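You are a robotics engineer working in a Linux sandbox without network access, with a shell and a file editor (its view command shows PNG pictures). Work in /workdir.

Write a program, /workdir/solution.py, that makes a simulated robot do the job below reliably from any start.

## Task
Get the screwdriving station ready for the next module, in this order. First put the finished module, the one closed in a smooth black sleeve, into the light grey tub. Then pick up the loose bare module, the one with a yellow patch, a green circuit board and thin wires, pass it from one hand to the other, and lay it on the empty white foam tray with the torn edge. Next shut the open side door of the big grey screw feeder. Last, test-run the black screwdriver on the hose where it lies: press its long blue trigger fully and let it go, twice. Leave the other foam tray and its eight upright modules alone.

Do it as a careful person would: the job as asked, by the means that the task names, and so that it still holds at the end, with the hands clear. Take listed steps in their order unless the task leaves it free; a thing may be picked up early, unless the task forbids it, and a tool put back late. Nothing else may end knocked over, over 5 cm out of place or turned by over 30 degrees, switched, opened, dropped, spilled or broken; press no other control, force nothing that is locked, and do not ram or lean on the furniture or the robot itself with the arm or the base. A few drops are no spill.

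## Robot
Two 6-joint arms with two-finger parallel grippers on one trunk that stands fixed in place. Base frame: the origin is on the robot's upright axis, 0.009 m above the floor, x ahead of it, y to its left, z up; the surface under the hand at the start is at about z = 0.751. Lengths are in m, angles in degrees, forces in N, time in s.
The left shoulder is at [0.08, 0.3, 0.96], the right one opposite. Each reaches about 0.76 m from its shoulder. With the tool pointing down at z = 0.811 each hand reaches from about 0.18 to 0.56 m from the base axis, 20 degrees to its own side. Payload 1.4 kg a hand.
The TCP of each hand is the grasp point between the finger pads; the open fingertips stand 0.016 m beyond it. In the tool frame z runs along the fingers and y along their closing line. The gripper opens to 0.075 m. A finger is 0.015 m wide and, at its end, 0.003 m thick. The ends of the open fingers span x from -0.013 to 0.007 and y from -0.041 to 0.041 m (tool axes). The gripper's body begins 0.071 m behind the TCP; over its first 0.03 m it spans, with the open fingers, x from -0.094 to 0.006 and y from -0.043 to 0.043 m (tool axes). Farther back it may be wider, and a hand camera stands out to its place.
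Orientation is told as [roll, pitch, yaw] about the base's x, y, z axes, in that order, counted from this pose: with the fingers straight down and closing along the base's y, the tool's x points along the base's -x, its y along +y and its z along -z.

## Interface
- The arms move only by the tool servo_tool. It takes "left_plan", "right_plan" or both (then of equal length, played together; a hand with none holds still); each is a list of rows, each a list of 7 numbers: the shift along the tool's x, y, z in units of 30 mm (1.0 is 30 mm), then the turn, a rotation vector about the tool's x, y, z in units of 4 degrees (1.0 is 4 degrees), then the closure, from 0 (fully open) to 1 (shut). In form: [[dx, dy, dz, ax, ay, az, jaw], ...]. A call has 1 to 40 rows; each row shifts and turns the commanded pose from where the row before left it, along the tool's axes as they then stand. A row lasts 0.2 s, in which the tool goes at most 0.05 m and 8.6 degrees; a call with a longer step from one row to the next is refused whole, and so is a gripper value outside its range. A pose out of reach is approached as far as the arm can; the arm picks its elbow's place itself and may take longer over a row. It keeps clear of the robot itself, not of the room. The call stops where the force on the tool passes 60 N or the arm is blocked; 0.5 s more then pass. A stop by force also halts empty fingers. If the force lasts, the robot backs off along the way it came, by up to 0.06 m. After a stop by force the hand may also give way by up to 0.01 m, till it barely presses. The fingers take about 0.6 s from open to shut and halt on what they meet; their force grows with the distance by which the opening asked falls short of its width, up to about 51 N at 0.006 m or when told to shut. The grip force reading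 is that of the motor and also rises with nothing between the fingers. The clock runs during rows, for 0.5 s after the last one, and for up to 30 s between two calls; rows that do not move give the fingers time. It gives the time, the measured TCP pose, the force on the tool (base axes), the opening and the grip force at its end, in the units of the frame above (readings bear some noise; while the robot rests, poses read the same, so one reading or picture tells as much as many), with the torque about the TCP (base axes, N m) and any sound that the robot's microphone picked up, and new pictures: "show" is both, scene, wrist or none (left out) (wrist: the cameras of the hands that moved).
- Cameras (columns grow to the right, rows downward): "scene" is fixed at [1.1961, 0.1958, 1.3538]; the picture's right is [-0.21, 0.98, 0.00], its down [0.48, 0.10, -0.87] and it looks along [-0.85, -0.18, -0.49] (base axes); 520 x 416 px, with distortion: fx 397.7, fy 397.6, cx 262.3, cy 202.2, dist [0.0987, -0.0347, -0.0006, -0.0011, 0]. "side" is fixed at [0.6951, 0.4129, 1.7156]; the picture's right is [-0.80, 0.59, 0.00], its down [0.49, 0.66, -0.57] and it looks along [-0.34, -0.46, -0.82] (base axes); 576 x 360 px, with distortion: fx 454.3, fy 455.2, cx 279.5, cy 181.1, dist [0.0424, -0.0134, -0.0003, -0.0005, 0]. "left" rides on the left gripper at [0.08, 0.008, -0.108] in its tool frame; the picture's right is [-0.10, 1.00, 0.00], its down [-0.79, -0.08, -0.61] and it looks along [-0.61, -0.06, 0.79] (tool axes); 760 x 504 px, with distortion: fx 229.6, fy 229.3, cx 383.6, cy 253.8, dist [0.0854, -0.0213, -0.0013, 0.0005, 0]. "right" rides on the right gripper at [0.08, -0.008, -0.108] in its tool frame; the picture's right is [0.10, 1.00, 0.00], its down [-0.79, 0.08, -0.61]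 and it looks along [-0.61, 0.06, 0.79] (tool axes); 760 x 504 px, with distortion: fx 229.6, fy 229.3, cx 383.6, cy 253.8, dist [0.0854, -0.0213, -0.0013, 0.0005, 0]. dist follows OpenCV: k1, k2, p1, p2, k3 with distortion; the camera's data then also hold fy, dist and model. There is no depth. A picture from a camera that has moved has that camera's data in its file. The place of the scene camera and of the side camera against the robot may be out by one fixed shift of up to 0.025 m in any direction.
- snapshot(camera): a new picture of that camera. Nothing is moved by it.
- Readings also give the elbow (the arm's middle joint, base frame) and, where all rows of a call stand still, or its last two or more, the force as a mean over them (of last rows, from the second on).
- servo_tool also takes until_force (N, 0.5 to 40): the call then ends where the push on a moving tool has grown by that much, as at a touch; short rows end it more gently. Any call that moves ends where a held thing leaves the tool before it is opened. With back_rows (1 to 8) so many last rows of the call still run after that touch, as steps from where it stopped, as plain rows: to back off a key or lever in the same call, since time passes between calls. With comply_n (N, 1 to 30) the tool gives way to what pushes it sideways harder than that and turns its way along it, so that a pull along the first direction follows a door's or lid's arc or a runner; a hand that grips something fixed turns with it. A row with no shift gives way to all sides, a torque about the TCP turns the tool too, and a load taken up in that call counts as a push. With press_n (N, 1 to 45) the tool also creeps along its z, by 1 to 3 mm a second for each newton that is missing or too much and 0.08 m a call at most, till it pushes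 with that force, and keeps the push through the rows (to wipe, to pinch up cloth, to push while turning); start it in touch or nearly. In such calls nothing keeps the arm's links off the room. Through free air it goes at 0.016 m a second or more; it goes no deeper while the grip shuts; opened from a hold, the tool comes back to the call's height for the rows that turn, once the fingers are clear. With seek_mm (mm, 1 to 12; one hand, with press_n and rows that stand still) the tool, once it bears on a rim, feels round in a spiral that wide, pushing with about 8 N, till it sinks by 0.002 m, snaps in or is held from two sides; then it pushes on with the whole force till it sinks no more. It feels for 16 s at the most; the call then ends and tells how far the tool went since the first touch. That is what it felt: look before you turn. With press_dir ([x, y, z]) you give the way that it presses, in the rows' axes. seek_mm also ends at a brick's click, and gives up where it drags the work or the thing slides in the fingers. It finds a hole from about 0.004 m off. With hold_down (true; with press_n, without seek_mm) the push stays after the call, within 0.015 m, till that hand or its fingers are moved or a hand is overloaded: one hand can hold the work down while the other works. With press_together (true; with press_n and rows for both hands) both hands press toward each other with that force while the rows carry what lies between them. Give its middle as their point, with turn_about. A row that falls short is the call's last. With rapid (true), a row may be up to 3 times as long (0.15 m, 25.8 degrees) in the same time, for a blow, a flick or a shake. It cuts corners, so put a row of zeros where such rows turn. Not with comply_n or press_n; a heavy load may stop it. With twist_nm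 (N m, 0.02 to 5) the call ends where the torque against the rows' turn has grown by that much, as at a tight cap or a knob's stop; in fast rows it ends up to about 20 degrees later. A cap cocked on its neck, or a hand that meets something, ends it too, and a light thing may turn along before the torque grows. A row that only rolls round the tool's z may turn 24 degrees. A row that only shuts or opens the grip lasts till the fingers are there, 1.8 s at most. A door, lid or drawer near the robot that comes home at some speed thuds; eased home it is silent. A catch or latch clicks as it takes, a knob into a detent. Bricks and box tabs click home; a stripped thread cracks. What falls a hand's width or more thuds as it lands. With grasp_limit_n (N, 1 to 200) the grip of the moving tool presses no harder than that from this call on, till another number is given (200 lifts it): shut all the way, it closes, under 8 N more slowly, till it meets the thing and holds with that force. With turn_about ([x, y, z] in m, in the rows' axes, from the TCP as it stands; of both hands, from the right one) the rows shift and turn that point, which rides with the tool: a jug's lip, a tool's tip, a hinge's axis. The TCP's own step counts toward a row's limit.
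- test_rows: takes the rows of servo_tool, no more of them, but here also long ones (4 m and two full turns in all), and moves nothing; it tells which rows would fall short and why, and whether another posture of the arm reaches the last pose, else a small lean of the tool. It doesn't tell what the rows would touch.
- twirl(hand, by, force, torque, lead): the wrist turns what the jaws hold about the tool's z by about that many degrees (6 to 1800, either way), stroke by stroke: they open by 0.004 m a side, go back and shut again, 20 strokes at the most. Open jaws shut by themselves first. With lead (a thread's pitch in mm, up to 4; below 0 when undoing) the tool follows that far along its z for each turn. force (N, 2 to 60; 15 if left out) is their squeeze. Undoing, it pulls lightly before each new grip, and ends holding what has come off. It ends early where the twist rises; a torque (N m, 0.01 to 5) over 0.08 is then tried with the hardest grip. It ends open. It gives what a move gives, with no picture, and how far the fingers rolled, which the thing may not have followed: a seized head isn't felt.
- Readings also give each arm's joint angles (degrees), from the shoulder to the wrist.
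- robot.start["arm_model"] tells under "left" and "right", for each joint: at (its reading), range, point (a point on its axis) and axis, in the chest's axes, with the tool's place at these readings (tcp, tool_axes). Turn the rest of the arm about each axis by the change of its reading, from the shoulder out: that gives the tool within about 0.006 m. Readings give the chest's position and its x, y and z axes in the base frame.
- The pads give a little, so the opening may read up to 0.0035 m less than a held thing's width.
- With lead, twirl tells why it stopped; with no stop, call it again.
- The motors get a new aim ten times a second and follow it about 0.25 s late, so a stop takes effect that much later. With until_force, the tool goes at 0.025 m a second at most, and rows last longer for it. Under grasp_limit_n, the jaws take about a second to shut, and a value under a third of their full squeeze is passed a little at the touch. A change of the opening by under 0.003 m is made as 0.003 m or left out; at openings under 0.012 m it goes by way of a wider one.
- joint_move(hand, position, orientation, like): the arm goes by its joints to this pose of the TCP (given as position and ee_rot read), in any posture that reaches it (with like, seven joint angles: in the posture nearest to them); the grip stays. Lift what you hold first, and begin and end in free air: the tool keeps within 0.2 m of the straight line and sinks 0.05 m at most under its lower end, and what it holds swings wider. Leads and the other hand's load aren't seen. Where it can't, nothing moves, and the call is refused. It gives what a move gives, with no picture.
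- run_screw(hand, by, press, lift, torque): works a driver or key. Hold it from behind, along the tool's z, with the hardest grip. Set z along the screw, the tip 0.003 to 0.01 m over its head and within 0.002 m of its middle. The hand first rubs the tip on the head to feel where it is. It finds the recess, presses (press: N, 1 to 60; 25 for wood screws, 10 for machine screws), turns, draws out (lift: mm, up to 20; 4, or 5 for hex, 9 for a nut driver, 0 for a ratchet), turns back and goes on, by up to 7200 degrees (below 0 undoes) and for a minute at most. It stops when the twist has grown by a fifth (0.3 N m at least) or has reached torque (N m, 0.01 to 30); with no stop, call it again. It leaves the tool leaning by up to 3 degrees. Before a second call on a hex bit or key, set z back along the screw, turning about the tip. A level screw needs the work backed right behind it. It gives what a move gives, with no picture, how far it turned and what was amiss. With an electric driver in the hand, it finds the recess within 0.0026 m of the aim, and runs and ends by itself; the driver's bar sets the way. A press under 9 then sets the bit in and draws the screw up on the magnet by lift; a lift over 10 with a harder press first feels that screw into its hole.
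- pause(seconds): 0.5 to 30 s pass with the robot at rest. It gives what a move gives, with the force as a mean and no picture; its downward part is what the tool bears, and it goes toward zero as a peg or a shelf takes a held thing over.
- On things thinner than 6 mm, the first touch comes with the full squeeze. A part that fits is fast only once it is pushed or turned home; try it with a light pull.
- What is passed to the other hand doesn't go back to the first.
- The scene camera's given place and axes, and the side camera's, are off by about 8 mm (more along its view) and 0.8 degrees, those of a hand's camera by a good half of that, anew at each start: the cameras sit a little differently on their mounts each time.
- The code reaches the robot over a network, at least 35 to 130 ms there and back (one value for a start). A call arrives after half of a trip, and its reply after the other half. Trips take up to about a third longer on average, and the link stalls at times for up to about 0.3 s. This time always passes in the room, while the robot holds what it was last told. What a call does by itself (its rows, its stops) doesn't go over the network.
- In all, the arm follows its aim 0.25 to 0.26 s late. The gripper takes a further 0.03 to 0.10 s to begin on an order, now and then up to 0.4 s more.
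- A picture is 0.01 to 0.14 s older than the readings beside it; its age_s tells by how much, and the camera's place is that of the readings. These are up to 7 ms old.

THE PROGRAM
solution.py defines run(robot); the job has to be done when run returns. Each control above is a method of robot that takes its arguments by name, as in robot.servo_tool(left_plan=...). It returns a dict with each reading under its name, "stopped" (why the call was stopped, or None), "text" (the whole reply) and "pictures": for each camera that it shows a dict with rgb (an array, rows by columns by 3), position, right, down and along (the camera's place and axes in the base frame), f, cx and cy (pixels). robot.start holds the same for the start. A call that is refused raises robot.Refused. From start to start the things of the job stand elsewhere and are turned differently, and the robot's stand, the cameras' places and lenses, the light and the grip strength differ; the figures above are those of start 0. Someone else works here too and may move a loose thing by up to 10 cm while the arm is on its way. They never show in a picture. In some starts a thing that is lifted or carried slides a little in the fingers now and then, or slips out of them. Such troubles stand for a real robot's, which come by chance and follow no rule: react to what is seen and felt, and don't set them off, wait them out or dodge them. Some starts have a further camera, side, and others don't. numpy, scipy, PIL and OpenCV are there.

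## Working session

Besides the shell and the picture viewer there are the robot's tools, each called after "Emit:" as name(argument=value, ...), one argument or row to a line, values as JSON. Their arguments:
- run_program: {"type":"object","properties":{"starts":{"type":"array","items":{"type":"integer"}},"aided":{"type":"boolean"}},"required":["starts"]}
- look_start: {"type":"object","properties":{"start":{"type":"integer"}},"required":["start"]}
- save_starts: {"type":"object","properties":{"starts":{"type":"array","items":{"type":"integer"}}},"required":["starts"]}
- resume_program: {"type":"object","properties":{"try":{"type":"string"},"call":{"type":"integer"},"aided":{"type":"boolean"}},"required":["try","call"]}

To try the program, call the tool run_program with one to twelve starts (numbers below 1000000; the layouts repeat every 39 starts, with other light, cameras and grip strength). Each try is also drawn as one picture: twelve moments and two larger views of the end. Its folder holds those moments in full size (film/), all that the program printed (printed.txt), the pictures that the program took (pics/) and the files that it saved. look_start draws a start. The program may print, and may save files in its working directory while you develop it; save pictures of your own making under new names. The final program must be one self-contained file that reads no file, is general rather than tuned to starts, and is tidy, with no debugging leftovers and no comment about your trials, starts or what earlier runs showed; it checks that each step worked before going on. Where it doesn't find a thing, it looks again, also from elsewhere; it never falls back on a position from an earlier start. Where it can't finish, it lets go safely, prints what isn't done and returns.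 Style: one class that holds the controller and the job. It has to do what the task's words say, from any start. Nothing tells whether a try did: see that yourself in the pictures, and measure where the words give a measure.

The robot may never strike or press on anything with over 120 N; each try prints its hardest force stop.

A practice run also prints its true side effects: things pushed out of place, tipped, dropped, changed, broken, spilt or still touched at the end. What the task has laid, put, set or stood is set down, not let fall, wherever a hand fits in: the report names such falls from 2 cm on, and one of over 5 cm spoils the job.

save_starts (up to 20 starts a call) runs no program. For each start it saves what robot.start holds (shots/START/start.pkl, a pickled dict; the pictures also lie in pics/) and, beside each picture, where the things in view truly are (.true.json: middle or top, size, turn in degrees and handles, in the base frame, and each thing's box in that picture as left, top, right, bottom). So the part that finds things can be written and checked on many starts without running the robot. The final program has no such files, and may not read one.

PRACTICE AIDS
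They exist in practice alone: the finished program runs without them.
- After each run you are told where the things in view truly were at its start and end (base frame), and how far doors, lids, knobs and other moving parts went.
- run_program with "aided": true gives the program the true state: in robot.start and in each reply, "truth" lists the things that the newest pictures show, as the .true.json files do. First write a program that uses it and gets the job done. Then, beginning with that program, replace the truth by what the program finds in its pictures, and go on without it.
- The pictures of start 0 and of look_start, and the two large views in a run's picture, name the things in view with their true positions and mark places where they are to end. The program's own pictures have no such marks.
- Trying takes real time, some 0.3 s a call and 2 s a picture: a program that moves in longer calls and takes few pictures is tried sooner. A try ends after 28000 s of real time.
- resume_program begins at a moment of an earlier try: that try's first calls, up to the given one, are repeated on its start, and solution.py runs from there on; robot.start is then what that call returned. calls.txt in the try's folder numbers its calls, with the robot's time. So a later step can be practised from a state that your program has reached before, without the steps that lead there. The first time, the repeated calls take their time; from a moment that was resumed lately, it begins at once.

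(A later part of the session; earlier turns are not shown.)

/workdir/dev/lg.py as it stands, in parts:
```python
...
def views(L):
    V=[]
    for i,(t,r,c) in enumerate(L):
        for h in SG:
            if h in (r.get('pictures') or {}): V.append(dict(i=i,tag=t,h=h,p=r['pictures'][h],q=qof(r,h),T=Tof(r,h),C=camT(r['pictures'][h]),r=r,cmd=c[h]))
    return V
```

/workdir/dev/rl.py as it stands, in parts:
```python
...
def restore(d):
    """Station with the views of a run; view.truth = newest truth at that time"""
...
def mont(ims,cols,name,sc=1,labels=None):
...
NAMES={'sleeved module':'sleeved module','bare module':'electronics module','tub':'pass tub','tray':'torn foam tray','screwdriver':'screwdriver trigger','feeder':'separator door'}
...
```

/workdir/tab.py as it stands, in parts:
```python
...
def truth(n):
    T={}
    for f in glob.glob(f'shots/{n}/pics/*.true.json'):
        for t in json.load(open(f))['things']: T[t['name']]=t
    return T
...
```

```bash
cd /workdir/dev; cat x1.py; cat x2.py; cd ..; python3 tab.py | head -82
```

```text
def main(st, rec):
    st.calibrate()
    for h in SIDE: say(h, np.degrees(st.arms[h].errors[:12]).round(1), (st.arms[h].errors[12:15]*1000).round(1), np.degrees(st.arms[h].errors[15:18]).round(1), (st.arms[h].errors[18:]*1000).round(0))
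    tr = {t['name']: t for _, r, _, _ in rec.log for t in r.get('truth', [])}
    say('bench', st.bench, tr['pass tub']['foot_top_z'][0], len(st.matches))
    pv = np.array(tr['separator door']['pivot']); yaw = np.radians(tr['auto-feed screwdriver']['yaw'] + 146.5)
    F = frame([pv[0], pv[1], st.bench], turn(2, yaw))
    st.solids['feeder'] = [(F @ frame((.02, -.125, .16)), np.array([.185, .13, .17])), (F @ frame((-.06, .05, .215)), np.array([.07, .055, .055]))]
    t = tr['auto-feed screwdriver']; st.solids['sd'] = [(frame(t['centre'], turn(2, np.radians(t['yaw']))), np.array([.17, .06, .06]))]
    t = tr['pass tub']; st.solids['tub'] = [(frame(t['centre'], turn(2, np.radians(t['yaw']))), np.array([.07, .05, .02]))]
    for name, h, up in [('sleeved module', 'left', .07), ('pass tub', 'left', .09), ('electronics module', 'left', .06), ('torn foam tray', 'left', .1), ('separator door', 'left', 0), ('electronics module', 'right', .06), ('screwdriver trigger', 'right', .08), ('separator door', 'right', 0)]:
        c = np.array(tr[name]['centre']); az = bearing(c - st.arms[h].base)
        if h == 'right' and name[0] == 'e': st.go('left', st.home('left'))
        hd, ti, back = combinations(az + np.radians([0, -20, 20, -40, 40]), np.radians(np.arange(0, 61, 10)), np.arange(0, .3, .02))
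        P = frame(c + UP * up - back[:, None] * np.c_[np.cos(hd), np.sin(hd), 0 * hd], aim(hd, ti))
        q, ok = st.solve(h, P); ok &= st.clearance(h, q) > .03
        cost = np.where(ok, back * 5 + (ti if up else -ti) + abs(hd - az) * .3, 1e9)
        if not ok.any(): say(name, 'none'); continue
        g = P[cost.argmin()]
        r = st.go(h, g); e0 = st.tool(h)[:3, 3] - g[:3, 3]; n = len(rec.log)
        st.settle(h, g); e1 = st.tool(h)[:3, 3] - g[:3, 3]; n = len(rec.log) - n
        before = st.tool(h); st.look(h)
        say(name, h, r, (e0 * 1000).round(1), n, (e1 * 1000).round(1), 'corr', ((st.tool(h) - before)[:3, 3] * 1000).round(1), 'rest', (to_vector(st.arms[h].rest_error) * 1000).round(1), 'bench', round(st.bench, 4), sum(len(m[0]) for k, m in st.matches.items() if len(st.views) - 1 in k))
def main(st, rec):
    st.calibrate()
    tr = {t['name']: t for _, r, _, _ in rec.log for t in r.get('truth', [])}
    def rep(tag, h, *names):
        r = st.reading; T = {t['name']: t for t in r.get('truth', [])}
        say(tag, st.tool(h)[:3, 3], r[h + '_width'], r[h + '_grip_force'], r[h + '_force'], r['stopped'], [l for l in r['text'].splitlines() if not l.startswith(('left', 'right', 'chest', 'clock'))], [[T[n].get(k) for k in ('centre', 'yaw', 'tilt', 'now') if k in T[n]] for n in names if n in T])
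    E = 'electronics module'; t = tr[E]; M = frame([*t['centre'][:2], st.bench], turn(2, np.radians(t['yaw'])))
    tip = frame(-FINGERTIP * [1, 0, 1])
    G = frame((.012, -.0155, .002), aim(np.pi, np.radians(48))) @ tip
    R = frame((-.021, .001, .002), aim(0, np.radians(55))) @ tip
    st.set_fingers('right', .022)
    say(st.go('right', frame(UP * .05) @ M @ G)); st.look('right'); st.slide('right', M @ G); st.settle('right', M @ G); rep('down', 'right', E); st.look('right')
    st.set_fingers('right', 0, 20); st.hold_still('right', 3); rep('shut', 'right', E); st.look('right')
    st.slide('right', frame(UP * .045) @ M @ G); rep('up', 'right', E); st.look('right')
    H = frame((.40, .13, st.bench + .045), turn(2, np.radians(-70)))
    say(st.go('right', H @ G)); st.settle('right', H @ G); rep('H', 'right', E); st.look('right')
    H = st.tool('right') @ inverse(G)
    st.set_fingers('left', .055)
    say(st.go('left', frame(UP * .05) @ H @ R @ frame((0, 0, -.04)))); st.look('left')
    st.slide('left', H @ R @ frame((0, 0, -.035))); st.look('left')
    say('clear', st.clearance('left', st.solve('left', H @ R)[0]))
    st.slide('left', H @ R); st.settle('left', H @ R); rep('at', 'left', E); st.look('left'); st.look('right')
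    st.set_fingers('left', 0, 20); st.hold_still('left', 3); rep('shut', 'left', E); st.look('left')
    st.set_fingers('right', .02); rep('open', 'right', E)
    st.slide('right', frame(UP * .05) @ H @ G @ frame((0, 0, -.04))); st.go('right', st.home('right')); rep('away', 'left', E); st.look('left')
    c = np.array(tr['torn foam tray']['centre']); az = bearing(c - st.arms['left'].base)
    P = frame([*c[:2], st.bench + .015], turn(2, az)) @ frame((-.021, 0, .003), turn(1, np.radians(4))) @ frame((.021, 0, -.002)) @ R
    st.slide('left', frame(UP * .03) @ st.tool('left'))
    say(st.go('left', frame(UP * .05) @ P)); st.look('left'); st.slide('left', P); st.settle('left', P); rep('on', 'left', E); st.look('left')
    st.set_fingers('left', .055); rep('open', 'left', E); st.slide('left', frame(UP * .06) @ P); rep('up', 'left', E); st.look('left')
    D = 'separator door'; pv = np.array(tr[D]['pivot']); yaw = np.radians(tr['auto-feed screwdriver']['yaw'] + 146.5)
    F = frame([pv[0], pv[1], st.bench], turn(2, yaw)); th = tr[D]['now']
    def dp(a): return frame(moved(F @ frame((0, 0, 0), turn(2, -np.radians(a))), [(-.085, .002, .22)])[0], aim(yaw - np.radians(75), np.radians(80))) @ tip
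    st.slide('left', frame((-.1, .05, .2)) @ P, .15)
    say(st.go('left', dp(th + 20) @ frame((0, 0, -.02)))); st.look('left')
    for a in (th + 10, th, th - 10, 15, 8, 4, 2, 0, -2, -4, -7, -10):
        st.slide('left', dp(a), .04); rep(f'door {a}', 'left', D)
    st.slide('left', dp(0) @ frame((0, 0, -.06))); rep('back', 'left', D, 'screw feeder'); st.look('left')
    st.slide('left', dp(0) @ frame((0, 0, -.16))); st.look('left'); st.go('left', st.home('left'))
    TG = 'screwdriver trigger'; a, b = np.array(tr[TG]['pivot']), np.array(tr[TG]['handles'][0]); p = b + .1 * (a - b); p[2] += st.bench - tr['pass tub']['foot_top_z'][0]
    P = frame(p, aim(np.radians(110), 0)) @ tip
    st.set_fingers('right', 0, 10)
    st.solids['feeder'] = [(F @ frame((.02, -.125, .16)), np.array([.18, .125, .16]))]
    say(st.clearance('right', st.solve('right', P)[0]), st.go('right', frame(UP * .04) @ P)); st.look('right')
    st.slide('right', frame(UP * .012) @ P); st.settle('right', frame(UP * .012) @ P); st.look('right'); S = st.arms['right'].sent
    for d in (4, 8, 11, 14, 17, 20, 23, 26, 30, 34, 26, 18, 10, 0, -20):
        st.send('right', [frame(-UP * d / 1000) @ S] * 3); rep(f'trig {d}', 'right', TG, 'auto-feed screwdriver')
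        if d == 34: st.look('right')
0 S (0.335 -0.041  -65 t0) T (0.429 0.191 -103 t0) E (0.298 0.088   80 t0) F (0.722 0.014   85 t0) z 0.751 4
1 S (0.339 -0.131  -66 t0) T (0.397 0.166   99 t0) E (0.336 0.046  109 t0) F (0.619 0.021  151 t0) z 0.766 4
2 S (0.483 -0.072  -20 t0) T (0.293 0.131  162 t0) E (0.343 -0.021  115 t0) F (0.539 0.148   20 t0) z 0.769 4
3 S (0.356 -0.103  -61 t0) T (0.373 0.246   95 t0) E (0.447 0.105  139 t0) F (0.685 0.033   93 t0) z 0.767 4
4 S (0.425 -0.183  -61 t0) T (0.625 0.095 -157 t0) E (0.459 -0.074  150 t0) F (0.704 -0.127  -95 t0) z 0.768 4
5 S (0.394 -0.175  -60 t0) T (0.559 0.185    3 t0) E (0.333 0.064    2 t0) F (0.656 -0.048  -10 t0) z 0.762 4
6 S (0.437 -0.017  -61 t0) T (0.479 0.243  100 t0) E (0.320 0.088 -147 t0) F (0.675 0.124  -58 t0) z 0.759 4
7 S (0.337 -0.123  -62 t0) T (0.445 0.222  165 t0) E (0.226 0.012  104 t0) F (0.621 0.050 -159 t0) z 0.763 4
8 S (0.347 -0.113  -58 t0) T (0.381 0.233   33 t0) E (0.448 0.013 -167 t0) F (0.684 0.060   73 t0) z 0.766 4
9 S (0.353 -0.140  -60 t0) T (0.498 0.175   14 t0) E (0.257 0.082  125 t0) F (0.669 0.000   36 t0) z 0.766 4
10 S (0.530 -0.074  -14 t0) T (0.438 0.268  -52 t0) E (0.463 -0.024   64 t0) F (0.733 0.276   63 t0) z 0.754 4
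11 S (0.451 0.128  -22 t0) T (0.445 0.386  -31 t0) E (0.488 0.237   32 t0) F (0.668 0.490   -5 t0) z 0.768 4
12 S (0.333 -0.191  -64 t0) T (0.534 0.099  -95 t0) E (0.275 -0.109  -16 t0) F (0.702 -0.065  120 t0) z 0.764 4
13 S (0.328 -0.193  -66 t0) T (0.402 -0.016  -75 t0) E (0.264 -0.033 -124 t0) F (0.604 -0.068    9 t0) z 0.76 4
14 S (0.323 -0.172  -59 t0) T (0.321 0.170    4 t0) E (0.290 -0.064  -13 t0) F (0.712 -0.112  -66 t0) z 0.768 4
15 S (0.409 -0.120  -58 t0) T (0.401 0.196 -174 t0) E (0.526 0.014 -158 t0) F (0.761 0.069   48 t0) z 0.758 4
16 S (0.352 -0.131  -63 t0) T (0.538 0.168  -10 t0) E (0.351 0.083  116 t0) F (0.758 -0.078  113 t0) z 0.757 4
17 S (0.380 -0.187  -64 t0) T (0.398 -0.013  173 t0) E (0.289 -0.126 -165 t0) F (0.692 0.001 -157 t0) z 0.763 4
18 S (0.385 -0.067  -53 t0) T (0.390 0.267  -24 t0) E (0.267 0.110  117 t0) F (0.663 0.154 -128 t0) z 0.766 4
19 S (0.357 0.093  -62 t0) T (0.474 0.246   66 t0) E (0.365 0.322   71 t0) F (0.761 0.174  125 t0) z 0.753 4
20 S (0.415 -0.139  -64 t0) T (0.506 0.115  101 t0) E (0.297 0.008  117 t0) F (0.697 -0.099  -98 t0) z 0.763 4
21 S (0.420 -0.070  -55 t0) T (0.445 0.313  -68 t0) E (0.262 0.078 -165 t0) F (0.745 0.139   91 t0) z 0.769 4
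22 S (0.316 0.046  -66 t0) T (0.480 0.314   76 t0) E (0.435 0.143 -136 t0) F (0.729 0.129  -49 t0) z 0.768 4
23 S (0.416 -0.110  -55 t0) T (0.513 0.253  -48 t0) E (0.356 -0.036   19 t0) F (0.711 0.090  -63 t0) z 0.759 4
24 S (0.335 -0.152  -58 t0) T (0.495 0.119  -96 t0) E (0.333 -0.017 -154 t0) F (0.684 0.038  -58 t0) z 0.764 4
25 S (0.350 -0.199  -64 t0) T (0.472 -0.097  161 t0) E (0.344 -0.075  161 t0) F (0.631 -0.158  -98 t0) z 0.753 4
26 S (0.361 -0.068  -59 t0) T (0.464 0.275   92 t0) E (0.428 0.141  -45 t0) F (0.692 0.097  -69 t0) z 0.754 4
27 S (0.347 -0.108  -60 t0) T (0.358 0.245 -121 t0) E (0.262 -0.023  -93 t0) F (0.626 -0.049  -94 t0) z 0.768 4
28 S (0.414 -0.055  -62 t0) T (0.393 0.165  -50 t0) E (0.384 0.035  168 t0) F (0.694 -0.004  -96 t0) z 0.753 4
29 S (0.506 -0.057  -20 t0) T (0.491 0.076  -55 t0) E (0.378 -0.037   -9 t0) F (0.680 0.282  -41 t0) z 0.757 4
30 S (0.348 -0.153  -64 t0) T (0.464 -0.019   79 t0) E (0.262 -0.036  -94 t0) F (0.628 -0.009  -76 t0) z 0.752 4
31 S (0.381 0.238  -13 t0) T (0.207 0.547 -105 t0) E (0.285 0.314   25 t0) F (0.495 0.593  -13 t0) z 0.766 4
32 S (0.437 -0.132  -55 t0) T (0.623 0.204  -66 t0) E (0.290 0.077  166 t0) F (0.710 0.012  -80 t0) z 0.767 4
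33 S (0.346 -0.124  -64 t0) T (0.436 0.123  171 t0) E (0.396 -0.042  170 t0) F (0.673 -0.006 -111 t0) z 0.758 4
34 S (0.340 -0.141  -54 t0) T (0.416 0.205  -82 t0) E (0.291 0.068  -36 t0) F (0.596 0.036  114 t0) z 0.757 4
35 S (0.534 -0.003  -18 t0) T (0.387 0.362  -95 t0) E (0.541 0.203  -17 t0) F (0.762 0.351 -124 t0) z 0.759 4
36 S (0.384 -0.076  -57 t0) T (0.530 0.167 -109 t0) E (0.367 0.063  153 t0) F (0.658 0.001  -90 t0) z 0.768 4
37 S (0.417 -0.082  -53 t0) T (0.423 0.158   98 t0) E (0.529 0.026 -110 t0) F (0.667 0.128   93 t0) z 0.768 4
38 S (0.369 -0.101  -54 t0) T (0.340 0.196  -55 t0) E (0.326 0.027   86 t0) F (0.690 0.077 -157 t0) z 0.767 4
39 S (0.335 -0.041  -65 t0) T (0.429 0.191 -103 t0) E (0.298 0.088   80 t0) F (0.722 0.014   85 t0) z 0.751 4
0 FD (0.676 -0.320 -178 t0) door [0.651, -0.196, 0.916] 40.0 SD (0.455 -0.162 -145 t1) [[0.427, -0.197, 0.795]] [0.3969, 0.2999, 0.8851] [0.3085, -0.2974, 0.8852]
1 FD (0.672 -0.421 -180 t0) door [0.65, -0.296, 0.931] 36.6 SD (0.456 -0.256 -146 t1) [[0.427, -0.291, 0.811]] [0.393, 0.3003, 0.8902] [0.3065, -0.2977, 0.8845]
2 FD - door [0.817, 0.04, 0.934] 45.6 SD (0.654 -0.073 -100 t1) [[0.659, -0.118, 0.813]] [0.3965, 0.2996, 0.8847] [0.3946, -0.2964, 0.8841]
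3 FD (0.713 -0.361 -175 t0) door [0.68, -0.239, 0.932] 40.0 SD (0.483 -0.216 -141 t1) [[0.457, -0.253, 0.811]] [0.3964, 0.2995, 0.8851] [0.306, -0.3002, 0.8843]
4 FD (0.782 -0.442 -175 t0) door [0.75, -0.319, 0.933] 48.1 SD (0.552 -0.296 -141 t1) [[0.527, -0.333, 0.812]] [0.3996, 0.3029, 0.8854] [0.397, -0.2995, 0.8841]
5 FD (0.757 -0.427 -173 t0) door [0.722, -0.305, 0.927] 40.0 SD (0.524 -0.287 -140 t1) [[0.499, -0.325, 0.806]] [0.3977, 0.2994, 0.8851] [0.3972, -0.2995, 0.884]
6 FD (0.793 -0.276 -175 t0) door [0.761, -0.153, 0.924] 33.0 SD (0.564 -0.131 -141 t1) [[0.538, -0.168, 0.803]] [0.393, 0.3009, 0.8901] [0.3969, -0.3001, 0.8853]
7 FD (0.692 -0.384 -175 t0) door [0.661, -0.262, 0.928] 43.3 SD (0.463 -0.238 -142 t1) [[0.437, -0.275, 0.807]] [0.3969, 0.2977, 0.8853] [0.3058, -0.3022, 0.8845]
8 FD (0.720 -0.350 -171 t0) door [0.68, -0.23, 0.931] 43.7 SD (0.482 -0.219 -138 t1) [[0.458, -0.258, 0.811]] [0.3923, 0.2994, 0.8876] [0.3058, -0.3022, 0.8842]
9 FD (0.715 -0.393 -174 t0) door [0.681, -0.271, 0.931] 40.0 SD (0.483 -0.252 -140 t1) [[0.458, -0.289, 0.81]] [0.3976, 0.2976, 0.8855] [0.306, -0.2982, 0.8842]
10 FD - door [0.851, 0.071, 0.919] 40.0 SD (0.700 -0.058  -94 t1) [[0.71, -0.102, 0.798]] [0.3987, 0.2995, 0.8852] [0.397, -0.3027, 0.8841]
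11 FD - door [0.789, 0.228, 0.933] 44.6 SD (0.622 0.121 -102 t1) [[0.625, 0.076, 0.813]] [0.3972, 0.2996, 0.8851] [0.3981, -0.2973, 0.8839]
12 FD (0.677 -0.469 -177 t0) door [0.651, -0.345, 0.929] 40.0 SD (0.455 -0.312 -144 t1) [[0.427, -0.348, 0.809]] [0.398, 0.2981, 0.8841] [0.3071, -0.298, 0.8847]
13 FD (0.663 -0.479 -179 t0) door [0.64, -0.354, 0.925] 45.4 SD (0.445 -0.316 -146 t1) [[0.417, -0.351, 0.805]] [0.3994, 0.3029, 0.8848] [0.3052, -0.2991, 0.8843]
14 FD - door [0.652, -0.295, 0.933] 33.6 SD (0.454 -0.280 -139 t1) [[0.43, -0.318, 0.813]] [0.3974, 0.3026, 0.8858] [0.3065, -0.2975, 0.8846]
15 FD (0.782 -0.356 -171 t0) door [0.742, -0.236, 0.923] 34.8 SD (0.544 -0.226 -138 t1) [[0.521, -0.265, 0.802]] [0.3992, 0.3023, 0.8874] [0.3977, -0.3034, 0.8843]
16 FD (0.702 -0.399 -176 t0) door [0.673, -0.276, 0.922] 40.0 SD (0.476 -0.248 -143 t1) [[0.45, -0.284, 0.802]] [0.3984, 0.3029, 0.8857] [0.3053, -0.2982, 0.8843]
17 FD (0.724 -0.463 -177 t0) door [0.698, -0.339, 0.928] 47.0 SD (0.502 -0.307 -144 t1) [[0.474, -0.343, 0.807]] [0.3964, 0.3012, 0.8848] [0.3964, -0.3028, 0.884]
18 FD (0.774 -0.274 -167 t0) door [0.725, -0.157, 0.931] 44.0 SD (0.527 -0.162 -133 t1) [[0.507, -0.202, 0.811]] [0.3978, 0.2997, 0.8855] [0.3964, -0.2993, 0.8844]
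19 FD (0.712 -0.167 -175 t0) door [0.68, -0.045, 0.918] 42.2 SD (0.483 -0.021 -142 t1) [[0.457, -0.058, 0.797]] [0.3972, 0.3006, 0.8853] [0.3958, -0.3027, 0.884]
20 FD (0.758 -0.418 -178 t0) door [0.733, -0.294, 0.928] 45.0 SD (0.537 -0.260 -144 t1) [[0.509, -0.296, 0.808]] [0.3968, 0.3014, 0.8859] [0.3981, -0.3033, 0.8843]
21 FD (0.804 -0.288 -168 t0) door [0.758, -0.17, 0.934] 36.9 SD (0.559 -0.169 -135 t1) [[0.538, -0.209, 0.813]] [0.397, 0.2993, 0.8866] [0.3968, -0.3005, 0.8853]
22 FD (0.652 -0.240 -179 t0) door [0.629, -0.115, 0.933] 34.0 SD (0.434 -0.077 -146 t1) [[0.406, -0.112, 0.813]] [0.3972, 0.2975, 0.8857] [0.3063, -0.3002, 0.8844]
23 FD (0.799 -0.327 -168 t0) door [0.753, -0.209, 0.924] 35.0 SD (0.555 -0.208 -135 t1) [[0.533, -0.248, 0.803]] [0.3977, 0.2997, 0.8854] [0.3975, -0.3005, 0.8842]
24 FD - door [0.668, -0.267, 0.929] 33.0 SD (0.469 -0.257 -138 t1) [[0.446, -0.296, 0.809]] [0.3976, 0.2996, 0.8858] [0.3065, -0.3025, 0.8844]
25 FD (0.693 -0.476 -177 t0) door [0.667, -0.352, 0.918] 40.0 SD (0.471 -0.319 -144 t1) [[0.444, -0.355, 0.798]] [0.3978, 0.3001, 0.8855] [0.3929, -0.3009, 0.8845]
26 FD (0.726 -0.314 -173 t0) door [0.69, -0.193, 0.919] 48.1 SD (0.492 -0.177 -139 t1) [[0.467, -0.215, 0.799]] [0.3992, 0.2999, 0.886] [0.307, -0.3002, 0.8846]
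27 FD (0.708 -0.362 -174 t0) door [0.674, -0.24, 0.933] 40.0 SD (0.476 -0.220 -140 t1) [[0.451, -0.258, 0.812]] [0.3966, 0.3001, 0.8852] [0.305, -0.2976, 0.8844]
28 FD (0.767 -0.319 -175 t0) door [0.737, -0.196, 0.918] 36.4 SD (0.540 -0.171 -142 t1) [[0.513, -0.207, 0.798]] [0.397, 0.2981, 0.8853] [0.394, -0.3029, 0.8842]
29 FD - door [0.84, 0.052, 0.922] 33.0 SD (0.676 -0.060 -100 t1) [[0.681, -0.105, 0.802]] [0.3982, 0.3012, 0.8853] [0.3969, -0.3029, 0.884]
30 FD - door [0.666, -0.304, 0.917] 35.9 SD (0.470 -0.272 -144 t1) [[0.442, -0.308, 0.796]] [0.396, 0.2973, 0.8884] [0.3044, -0.298, 0.8842]
31 FD (0.812 0.332 -126 t0) door [0.699, 0.389, 0.931] 40.0 SD (0.551 0.257  -93 t1) [[0.562, 0.213, 0.81]] [0.3975, 0.3019, 0.8859] [0.3972, -0.2998, 0.8845]
32 FD (0.821 -0.350 -168 t0) door [0.775, -0.232, 0.932] 33.9 SD (0.576 -0.231 -135 t1) [[0.555, -0.271, 0.812]] [0.3964, 0.2999, 0.8866] [0.3935, -0.3009, 0.8842]
33 FD (0.692 -0.399 -177 t0) door [0.665, -0.275, 0.923] 40.0 SD (0.469 -0.244 -144 t1) [[0.441, -0.28, 0.802]] [0.3977, 0.3019, 0.887] [0.3058, -0.3014, 0.8844]
34 FD - door [0.679, -0.236, 0.922] 40.0 SD (0.480 -0.238 -134 t1) [[0.459, -0.278, 0.801]] [0.3976, 0.2992, 0.885] [0.3057, -0.2977, 0.8842]
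35 FD - door [0.863, 0.122, 0.924] 40.0 SD (0.705 0.003  -98 t1) [[0.712, -0.042, 0.803]] [0.3968, 0.3003, 0.8854] [0.3961, -0.303, 0.8842]
36 FD (0.760 -0.307 -170 t0) door [0.719, -0.188, 0.933] 40.0 SD (0.520 -0.180 -137 t1) [[0.497, -0.219, 0.812]] [0.394, 0.3003, 0.8865] [0.3964, -0.3009, 0.8844]
37 FD (0.806 -0.290 -167 t0) door [0.757, -0.173, 0.933] 43.6 SD (0.559 -0.177 -133 t1) [[0.538, -0.218, 0.813]] [0.3974, 0.2968, 0.8863] [0.3945, -0.2998, 0.8852]
38 FD (0.757 -0.312 -167 t0) door [0.709, -0.195, 0.932] 33.9 SD (0.510 -0.198 -134 t1) [[0.49, -0.238, 0.811]] [0.399, 0.3011, 0.8853] [0.3975, -0.3033, 0.8841]
39 FD (0.676 -0.320 -178 t0) door [0.651, -0.196, 0.916] 40.0 SD (0.455 -0.162 -145 t1) [[0.427, -0.197, 0.795]] [0.3965, 0.3027, 0.8848] [0.3081, -0.302, 0.8844]
0 [[0.045, 0.034, 0.017], [0.126, 0.087, 0.037], [0.062, 0.035, 0.018], [0.134, 0.144, 0.014], [0.355, 0.249, 0.3], [0.33, 0.088, 0.044]] [1.1961 0.1958 1.3538]
1 [[0.044, 0.033, 0.016], [0.134, 0.087, 0.033], [0.062, 0.035, 0.018], [0.134, 0.144, 0.014], [0.355, 0.249, 0.3], [0.33, 0.088, 0.044]] [1.091  0.338  1.2986]Traceback (most recent call last):
  File "/workdir/tab.py", line 25, in <module>
    print(n,[T[k]['size'] for k in ['sleeved module','pass tub','electronics module','torn foam tray','screw feeder','auto-feed screwdriver']], s['pictures']['scene']['position'])
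             ~^^^
KeyError: 'screw feeder'
```

View /workdir/start0/pics/000_side.png

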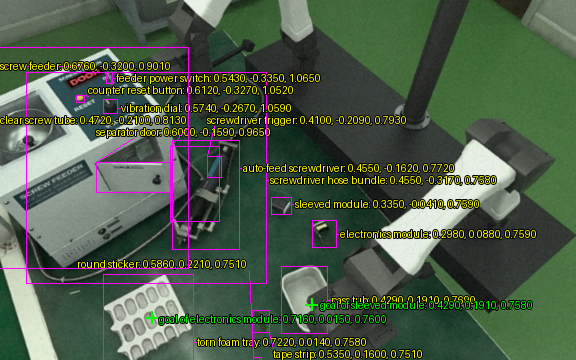

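View /workdir/start0/pics/000_scene.png

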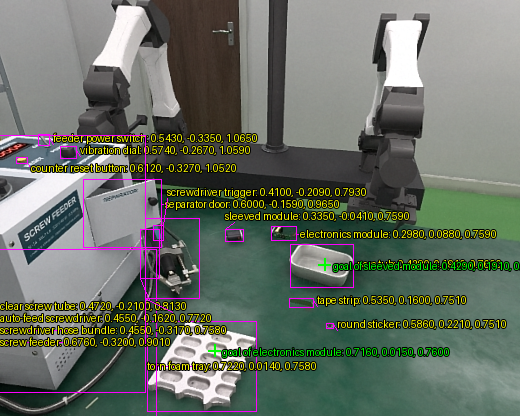

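```bash
cd /workdir; python3 -c "
from tab import *
import collections
c=collections.Counter()
for n in range(39):
    T=truth(n); c.update(T.keys())
print(c)
for n in (0,2,31,19):
    T=truth(n)
    for k,t in T.items():
        if n==0 or 'tray' in k or 'upright' in k: print(n,{a:b for a,b in t.items() if a!='box'})
"; ls runs; cat runs/009_start22/say.txt | cut -c1-260
```

```text
Counter({'sleeved module': 39, 'pass tub': 39, 'electronics module': 39, 'torn foam tray': 39, 'separator door': 39, 'screwdriver trigger': 39, 'screwdriver direction switch': 39, 'auto-feed screwdriver': 39, 'clear screw tube': 38, 'screwdriver hose bundle': 36, 'tape strip': 36, 'round sticker': 36, 'vibration dial': 34, 'feeder power switch': 31, 'screw feeder': 30, 'counter reset button': 24, 'module holder': 13, 'reject tub': 6, 'manual feed button': 5, 'change bit button': 3})
0 {'name': 'sleeved module', 'centre': [0.335, -0.041, 0.759], 'size': [0.045, 0.034, 0.017], 'yaw': -65.0, 'tilt': 0, 'foot_top_z': [0.751, 0.768]}
0 {'name': 'pass tub', 'centre': [0.429, 0.191, 0.769], 'size': [0.126, 0.087, 0.037], 'yaw': -103.0, 'tilt': 0, 'foot_top_z': [0.751, 0.787]}
0 {'name': 'electronics module', 'centre': [0.298, 0.088, 0.759], 'size': [0.062, 0.035, 0.018], 'yaw': 80.0, 'tilt': 0, 'foot_top_z': [0.751, 0.768]}
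0 {'name': 'torn foam tray', 'centre': [0.722, 0.014, 0.758], 'size': [0.134, 0.144, 0.014], 'yaw': 85.0, 'tilt': 0, 'foot_top_z': [0.751, 0.765]}
0 {'name': 'separator door', 'centre': [0.6, -0.159, 0.965], 'handles': [[0.574, -0.119, 0.976]], 'moves': 'turns', 'axis': [0.0, 0.0, -1.0], 'pivot': [0.651, -0.196, 0.916], 'now': 40.0, 'shut_open': [0.0, 110.0]}
0 {'name': 'screwdriver trigger', 'centre': [0.41, -0.209, 0.793], 'handles': [[0.427, -0.197, 0.795]], 'moves': 'turns', 'axis': [-0.58, 0.82, 0.0], 'pivot': [0.385, -0.227, 0.791], 'now': -0.0, 'shut_open': [0.0, 3.0]}
0 {'name': 'screwdriver direction switch', 'centre': [0.358, -0.241, 0.79], 'handles': [[0.358, -0.241, 0.792]], 'moves': 'slides', 'axis': [0.58, -0.82, 0.0], 'now': -0.004, 'shut_open': [-0.004, 0.004]}
0 {'name': 'screwdriver hose bundle', 'centre': [0.455, -0.317, 0.758], 'corners': [[0.844, -0.306, 0.775], [0.797, -0.152, 0.756], [0.152, -0.365, 0.756], [0.228, -0.524, 0.756]], 'top_z': 0.775}
0 {'name': 'clear screw tube', 'centre': [0.472, -0.21, 0.813], 'corners': [[0.564, -0.147, 0.799], [0.566, -0.135, 0.793], [0.364, -0.27, 0.774], [0.364, -0.27, 0.774]], 'top_z': 0.84}
0 {'name': 'auto-feed screwdriver', 'centre': [0.455, -0.162, 0.772], 'size': [0.33, 0.088, 0.044], 'yaw': -145.0, 'tilt': 1, 'foot_top_z': [0.748, 0.796], 'handles': [[0.408, -0.211, 0.77]]}
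0 {'name': 'tape strip', 'centre': [0.535, 0.16, 0.751], 'size': [0.047, 0.012, 0.0], 'yaw': -95.0, 'tilt': 0, 'foot_top_z': [0.751, 0.751]}
0 {'name': 'round sticker', 'centre': [0.586, 0.221, 0.751], 'size': [0.014, 0.013, 0.0], 'yaw': -25.0, 'tilt': 0, 'foot_top_z': [0.751, 0.751]}
0 {'name': 'feeder power switch', 'centre': [0.543, -0.335, 1.065], 'handles': [[0.543, -0.337, 1.069]], 'moves': 'turns', 'axis': [1.0, 0.04, 0.0], 'pivot': [0.543, -0.33, 1.054], 'now': 24.0, 'shut_open': [-24.0, 24.0]}
0 {'name': 'vibration dial', 'centre': [0.574, -0.267, 1.059], 'handles': [[0.574, -0.267, 1.06]], 'moves': 'turns', 'axis': [0.0, 0.0, -1.0], 'pivot': [0.574, -0.267, 1.051], 'now': 0.0, 'shut_open': [-110.0, 110.0]}
0 {'name': 'counter reset button', 'centre': [0.612, -0.327, 1.052], 'handles': [[0.612, -0.327, 1.055]], 'moves': 'slides', 'axis': [0.0, 0.0, -1.0], 'now': -0.0, 'shut_open': [0.0, 0.002]}
0 {'name': 'screw feeder', 'centre': [0.676, -0.32, 0.901], 'size': [0.355, 0.249, 0.3], 'yaw': -178.0, 'tilt': 0, 'foot_top_z': [0.751, 1.051]}
2 {'name': 'torn foam tray', 'centre': [0.539, 0.148, 0.776], 'size': [0.134, 0.144, 0.014], 'yaw': 20.0, 'tilt': 0, 'foot_top_z': [0.769, 0.783]}
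31 {'name': 'torn foam tray', 'centre': [0.495, 0.593, 0.773], 'size': [0.134, 0.144, 0.014], 'yaw': -13.0, 'tilt': 0, 'foot_top_z': [0.766, 0.78]}
19 {'name': 'torn foam tray', 'centre': [0.761, 0.174, 0.76], 'size': [0.134, 0.144, 0.014], 'yaw': 125.0, 'tilt': 0, 'foot_top_z': [0.753, 0.767]}
003_start0
004_start0
004_start10
004_start20
004_start8
005_start6
006_start6
007_start0
007_start11
008_start0
008_start2
008_start22
008_start31
009_start22
True
down [0.411  0.1407 0.7882] 0.023 0.1 [1.2, 0.1, 2.3] None [] [[[0.435, 0.143, 0.777], -136.0, 0]]
shut [0.4112 0.1417 0.7871] 0.0062 41.9 [0.4, -0.1, 4.1] None [] [[[0.435, 0.137, 0.777], -153.0, 2]]
up [0.4081 0.1381 0.8269] 0.0062 41.8 [-3.3, -5.6, -2.1] None [] [[[0.432, 0.134, 0.818], -153.0, 1]]
True
H [0.3927 0.106  0.8319] 0.006 41.7 [-5.7, -3.1, 0.0] None [] [[[0.404, 0.126, 0.821], -87.0, 1]]
True
clear [0.0013]
at [0.3916 0.159  0.8289] 0.055 0.1 [-0.1, 0.6, 2.3] None [] [[[0.404, 0.126, 0.821], -87.0, 1]]
shut [0.3952 0.1611 0.8279] 0.036 17.9 [1.3, 1.9, 1.8] None [] [[[0.4, 0.125, 0.82], -86.0, 2]]
open [0.3891 0.1049 0.8297] 0.0202 0.0 [-0.1, 0.8, 0.0] None [] [[[0.4, 0.125, 0.82], -86.0, 2]]
away [0.3951 0.161  0.8285] 0.036 18.2 [0.4, 0.4, 0.7] None [] [[[0.4, 0.125, 0.82], -86.0, 2]]
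True
on [0.7018 0.1363 0.8012] 0.036 18.2 [-7.8, 1.7, 1.7] None [] [[[0.734, 0.119, 0.791], -31.0, 5]]
open [0.7028 0.1359 0.801 ] 0.055 0.0 [-3.6, 0.7, 0.3] None [] [[[0.734, 0.119, 0.791], -29.0, 0]]
up [0.7001 0.1368 0.8568] 0.055 0.0 [1.4, 0.1, -2.2] None [] [[[0.734, 0.119, 0.791], -29.0, 0]]
True
door 44.0 [ 0.5633 -0.0398  0.9991] 0.055 0.0 [-3.4, 2.2, 1.6] None [] [[[0.568, -0.099, 0.982], 17.5]]
door 34.0 [ 0.5563 -0.0513  0.993 ] 0.055 0.1 [9.3, -3.7, -0.6] None [] [[[0.567, -0.104, 0.982], 12.8]]
door 24.0 [ 0.5472 -0.065   0.9932] 0.055 0.0 [5.0, -1.4, -1.2] None [] [[[0.566, -0.112, 0.982], 5.3]]
door 15 [ 0.5434 -0.0755  0.9938] 0.055 0.1 [-1.0, 2.5, -1.0] None ['heard: click'] [[[0.566, -0.118, 0.982], -0.0]]
door 8 [ 0.543  -0.0761  0.9935] 0.055 0.3 [-5.6, 8.4, 0.2] None [] [[[0.566, -0.118, 0.982], -0.0]]
door 4 [ 0.5431 -0.0769  0.9935] 0.055 0.5 [-6.2, 11.4, 2.9] None [] [[[0.566, -0.118, 0.982], -0.0]]
door 2 [ 0.5432 -0.0771  0.9932] 0.055 0.9 [-14.2, 15.9, 0.6] None [] [[[0.566, -0.118, 0.982], -0.0]]
door 0 [ 0.5432 -0.0777  0.9928] 0.055 0.2 [-12.4, 15.3, -0.7] None [] [[[0.566, -0.118, 0.982], -0.0]]
door -2 [ 0.5432 -0.0779  0.9926] 0.0552 0.4 [-3.4, 14.0, 1.7] None [] [[[0.566, -0.118, 0.982], -0.0]]
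door -4 [ 0.5431 -0.0781  0.9927] 0.0552 0.7 [-8.2, 17.3, 0.5] None [] [[[0.566, -0.118, 0.982], -0.0]]
door -7 [ 0.5431 -0.0785  0.9919] 0.0552 1.5 [-10.8, 18.8, 2.1] None [] [[[0.566, -0.118, 0.982], -0.0]]
door -10 [ 0.5429 -0.0795  0.9921] 0.0552 1.4 [-12.2, 21.7, 2.8] None [] [[[0.566, -0.118, 0.982], -0.0]]
back [ 0.5246 -0.0429  1.0042] 0.055 0.1 [5.5, -2.8, -0.2] None [] [[[0.566, -0.118, 0.982], 0.0], [[0.652, -0.24, 0.918], -179.0, 0]]
[0.0171] True
trig 4 [ 0.3996 -0.1117  0.8377] 0.0 28.2 [0.2, 1.1, 1.8] None [] [[[0.388, -0.124, 0.811], -0.0], [[0.434, -0.077, 0.79], -146.0, 1]]
trig 8 [ 0.3993 -0.112   0.8335] 0.0 28.1 [-1.1, 1.3, 1.5] None [] [[[0.388, -0.124, 0.811], -0.0], [[0.434, -0.077, 0.79], -146.0, 1]]
trig 11 [ 0.3998 -0.1116  0.8307] 0.0 28.7 [0.1, 1.2, 2.2] None [] [[[0.388, -0.124, 0.811], -0.0], [[0.434, -0.077, 0.79], -146.0, 1]]
trig 14 [ 0.4002 -0.1114  0.8306] 0.0 27.8 [-1.8, -0.1, 2.3] None [] [[[0.388, -0.124, 0.811], -0.0], [[0.434, -0.077, 0.79], -146.0, 1]]
trig 17 [ 0.4002 -0.1114  0.8306] 0.0 28.2 [1.1, 1.0, 5.0] None [] [[[0.388, -0.124, 0.811], -0.0], [[0.434, -0.077, 0.79], -146.0, 1]]
trig 20 [ 0.3997 -0.1118  0.8303] 0.0 28.0 [0.7, 0.8, 6.4] None [] [[[0.388, -0.124, 0.811], -0.0], [[0.434, -0.077, 0.79], -146.0, 1]]
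trig 23 [ 0.4002 -0.1114  0.8298] 0.0 28.2 [0.6, 2.6, 7.9] None [] [[[0.388, -0.124, 0.811], 0.7], [[0.434, -0.077, 0.79], -146.0, 1]]
trig 26 [ 0.3999 -0.1116  0.8288] 0.0 28.1 [-0.2, 1.4, 8.7] None [] [[[0.388, -0.124, 0.811], 1.0], [[0.434, -0.077, 0.79], -146.0, 1]]
trig 30 [ 0.4001 -0.1115  0.8284] 0.0 28.6 [-0.4, 1.4, 10.4] None [] [[[0.388, -0.124, 0.81], 1.7], [[0.434, -0.077, 0.79], -146.0, 1]]
trig 34 [ 0.4004 -0.1116  0.828 ] 0.0 28.4 [-1.7, 0.7, 11.5] None ['heard: click'] [[[0.388, -0.124, 0.81], 2.3], [[0.434, -0.077, 0.79], -146.0, 1]]
trig 26 [ 0.3996 -0.1121  0.8287] 0.0 28.1 [-1.8, 0.5, 9.4] None [] [[[0.388, -0.124, 0.81], 2.1], [[0.434, -0.077, 0.79], -146.0, 1]]
trig 18 [ 0.3994 -0.1122  0.8297] 0.0 28.0 [-2.5, -1.0, 6.0] None [] [[[0.388, -0.124, 0.811], 0.5], [[0.434, -0.077, 0.79], -146.0, 1]]
trig 10 [ 0.3991 -0.1124  0.8308] 0.0 28.3 [-0.7, -0.5, 1.2] None [] [[[0.388, -0.124, 0.811], -0.0], [[0.434, -0.077, 0.79], -146.0, 1]]
trig 0 [ 0.3945 -0.1157  0.8324] 0.0 28.3 [-1.7, -1.0, -0.7] None [] [[[0.388, -0.124, 0.811], -0.0], [[0.434, -0.077, 0.79], -146.0, 1]]
trig -20 [ 0.3955 -0.1148  0.8513] 0.0 28.7 [-0.2, 0.7, -2.2] None [] [[[0.388, -0.124, 0.811], -0.0], [[0.434, -0.077, 0.79], -146.0, 1]]
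cpu 12.830607127
```

```bash
cd /workdir; python3 -c "
from tab import *
for n in range(39):
    T=truth(n)
    for k in ('module holder','reject tub'):
        if k in T: t=T[k]; print(n,k,t['centre'],t['size'],t['yaw'])
"; cd dev; python3 -c "
from rl import *
for d in ['008_start0','008_start2','008_start31']:
    st=restore(d)
    print(d,{k:(t.get('centre'),t.get('size')) for k,t in st.truth.items() if k not in NAMES.values() and 'size' in t})
st=restore('008_start22')
mont([v.rgb for v in st.views[:14:2]]+[st.views[13].rgb,st.views[17].rgb],3,'o',.62)
"
```

```text
2 reject tub [0.339, 0.684, 0.786] [0.119, 0.093, 0.034] -46.0
4 module holder [0.602, 0.603, 0.783] [0.087, 0.058, 0.03] -88.0
5 module holder [0.554, 0.613, 0.778] [0.092, 0.062, 0.031] -87.0
9 module holder [0.516, 0.648, 0.78] [0.088, 0.059, 0.029] -87.0
10 reject tub [0.31, 0.664, 0.772] [0.123, 0.093, 0.035] -40.0
12 module holder [0.549, 0.584, 0.78] [0.087, 0.058, 0.031] -91.0
13 module holder [0.564, 0.577, 0.774] [0.088, 0.059, 0.028] -93.0
14 module holder [0.468, 0.621, 0.784] [0.09, 0.06, 0.031] -86.0
14 reject tub [0.689, 0.507, 0.785] [0.133, 0.096, 0.033] -85.0
16 module holder [0.55, 0.65, 0.772] [0.088, 0.058, 0.029] -90.0
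17 module holder [0.592, 0.589, 0.779] [0.093, 0.062, 0.032] -91.0
24 module holder [0.461, 0.644, 0.78] [0.085, 0.057, 0.031] -85.0
24 reject tub [0.684, 0.535, 0.782] [0.127, 0.088, 0.035] -84.0
27 module holder [0.513, 0.68, 0.784] [0.085, 0.056, 0.032] -87.0
29 reject tub [0.368, 0.701, 0.774] [0.119, 0.089, 0.034] -46.0
30 module holder [0.56, 0.624, 0.767] [0.085, 0.057, 0.029] -91.0
32 module holder [0.525, 0.668, 0.782] [0.087, 0.058, 0.03] -82.0
34 module holder [0.417, 0.661, 0.773] [0.092, 0.061, 0.032] -81.0
34 reject tub [0.647, 0.566, 0.775] [0.12, 0.091, 0.036] -80.0
008_start0 {'auto-feed screwdriver': ([0.455, -0.162, 0.772], [0.33, 0.088, 0.044]), 'tape strip': ([0.535, 0.16, 0.751], [0.047, 0.012, 0.0]), 'round sticker': ([0.586, 0.221, 0.751], [0.014, 0.013, 0.0]), 'screw feeder': ([0.676, -0.32, 0.901], [0.355, 0.249, 0.3]), 'screw hopper': ([0.729, -0.32, 1.021], [0.108, 0.105, 0.05]), 'cable tie offcut': ([0.818, -0.131, 0.751], [0.021, 0.003, 0.001]), 'plastic crumb': ([0.668, 0.021, 0.758], [0.003, 0.002, 0.002])}
008_start2 {'round sticker': ([0.477, 0.29, 0.769], [0.014, 0.013, 0.0]), 'tape strip': ([0.483, 0.211, 0.769], [0.047, 0.012, 0.0]), 'auto-feed screwdriver': ([0.654, -0.073, 0.79], [0.33, 0.088, 0.044]), 'reject tub': ([0.339, 0.684, 0.786], [0.119, 0.093, 0.034]), 'module holder': ([0.096, 0.634, 0.784], [0.096, 0.064, 0.031]), 'screw feeder': ([0.922, -0.03, 0.919], [0.355, 0.249, 0.3]), 'plastic crumb': ([0.524, 0.096, 0.776], [0.003, 0.002, 0.002])}
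008_start31 {'auto-feed screwdriver': ([0.551, 0.257, 0.788], [0.33, 0.088, 0.044]), 'tape strip': ([0.347, 0.519, 0.766], [0.047, 0.012, 0.0]), 'round sticker': ([0.332, 0.596, 0.766], [0.014, 0.013, 0.0]), 'screw feeder': ([0.812, 0.332, 0.916], [0.355, 0.249, 0.3]), 'reject tub': ([0.148, 0.972, 0.782], [0.119, 0.088, 0.032]), 'screw hopper': ([0.845, 0.374, 1.036], [0.108, 0.105, 0.05])}
```

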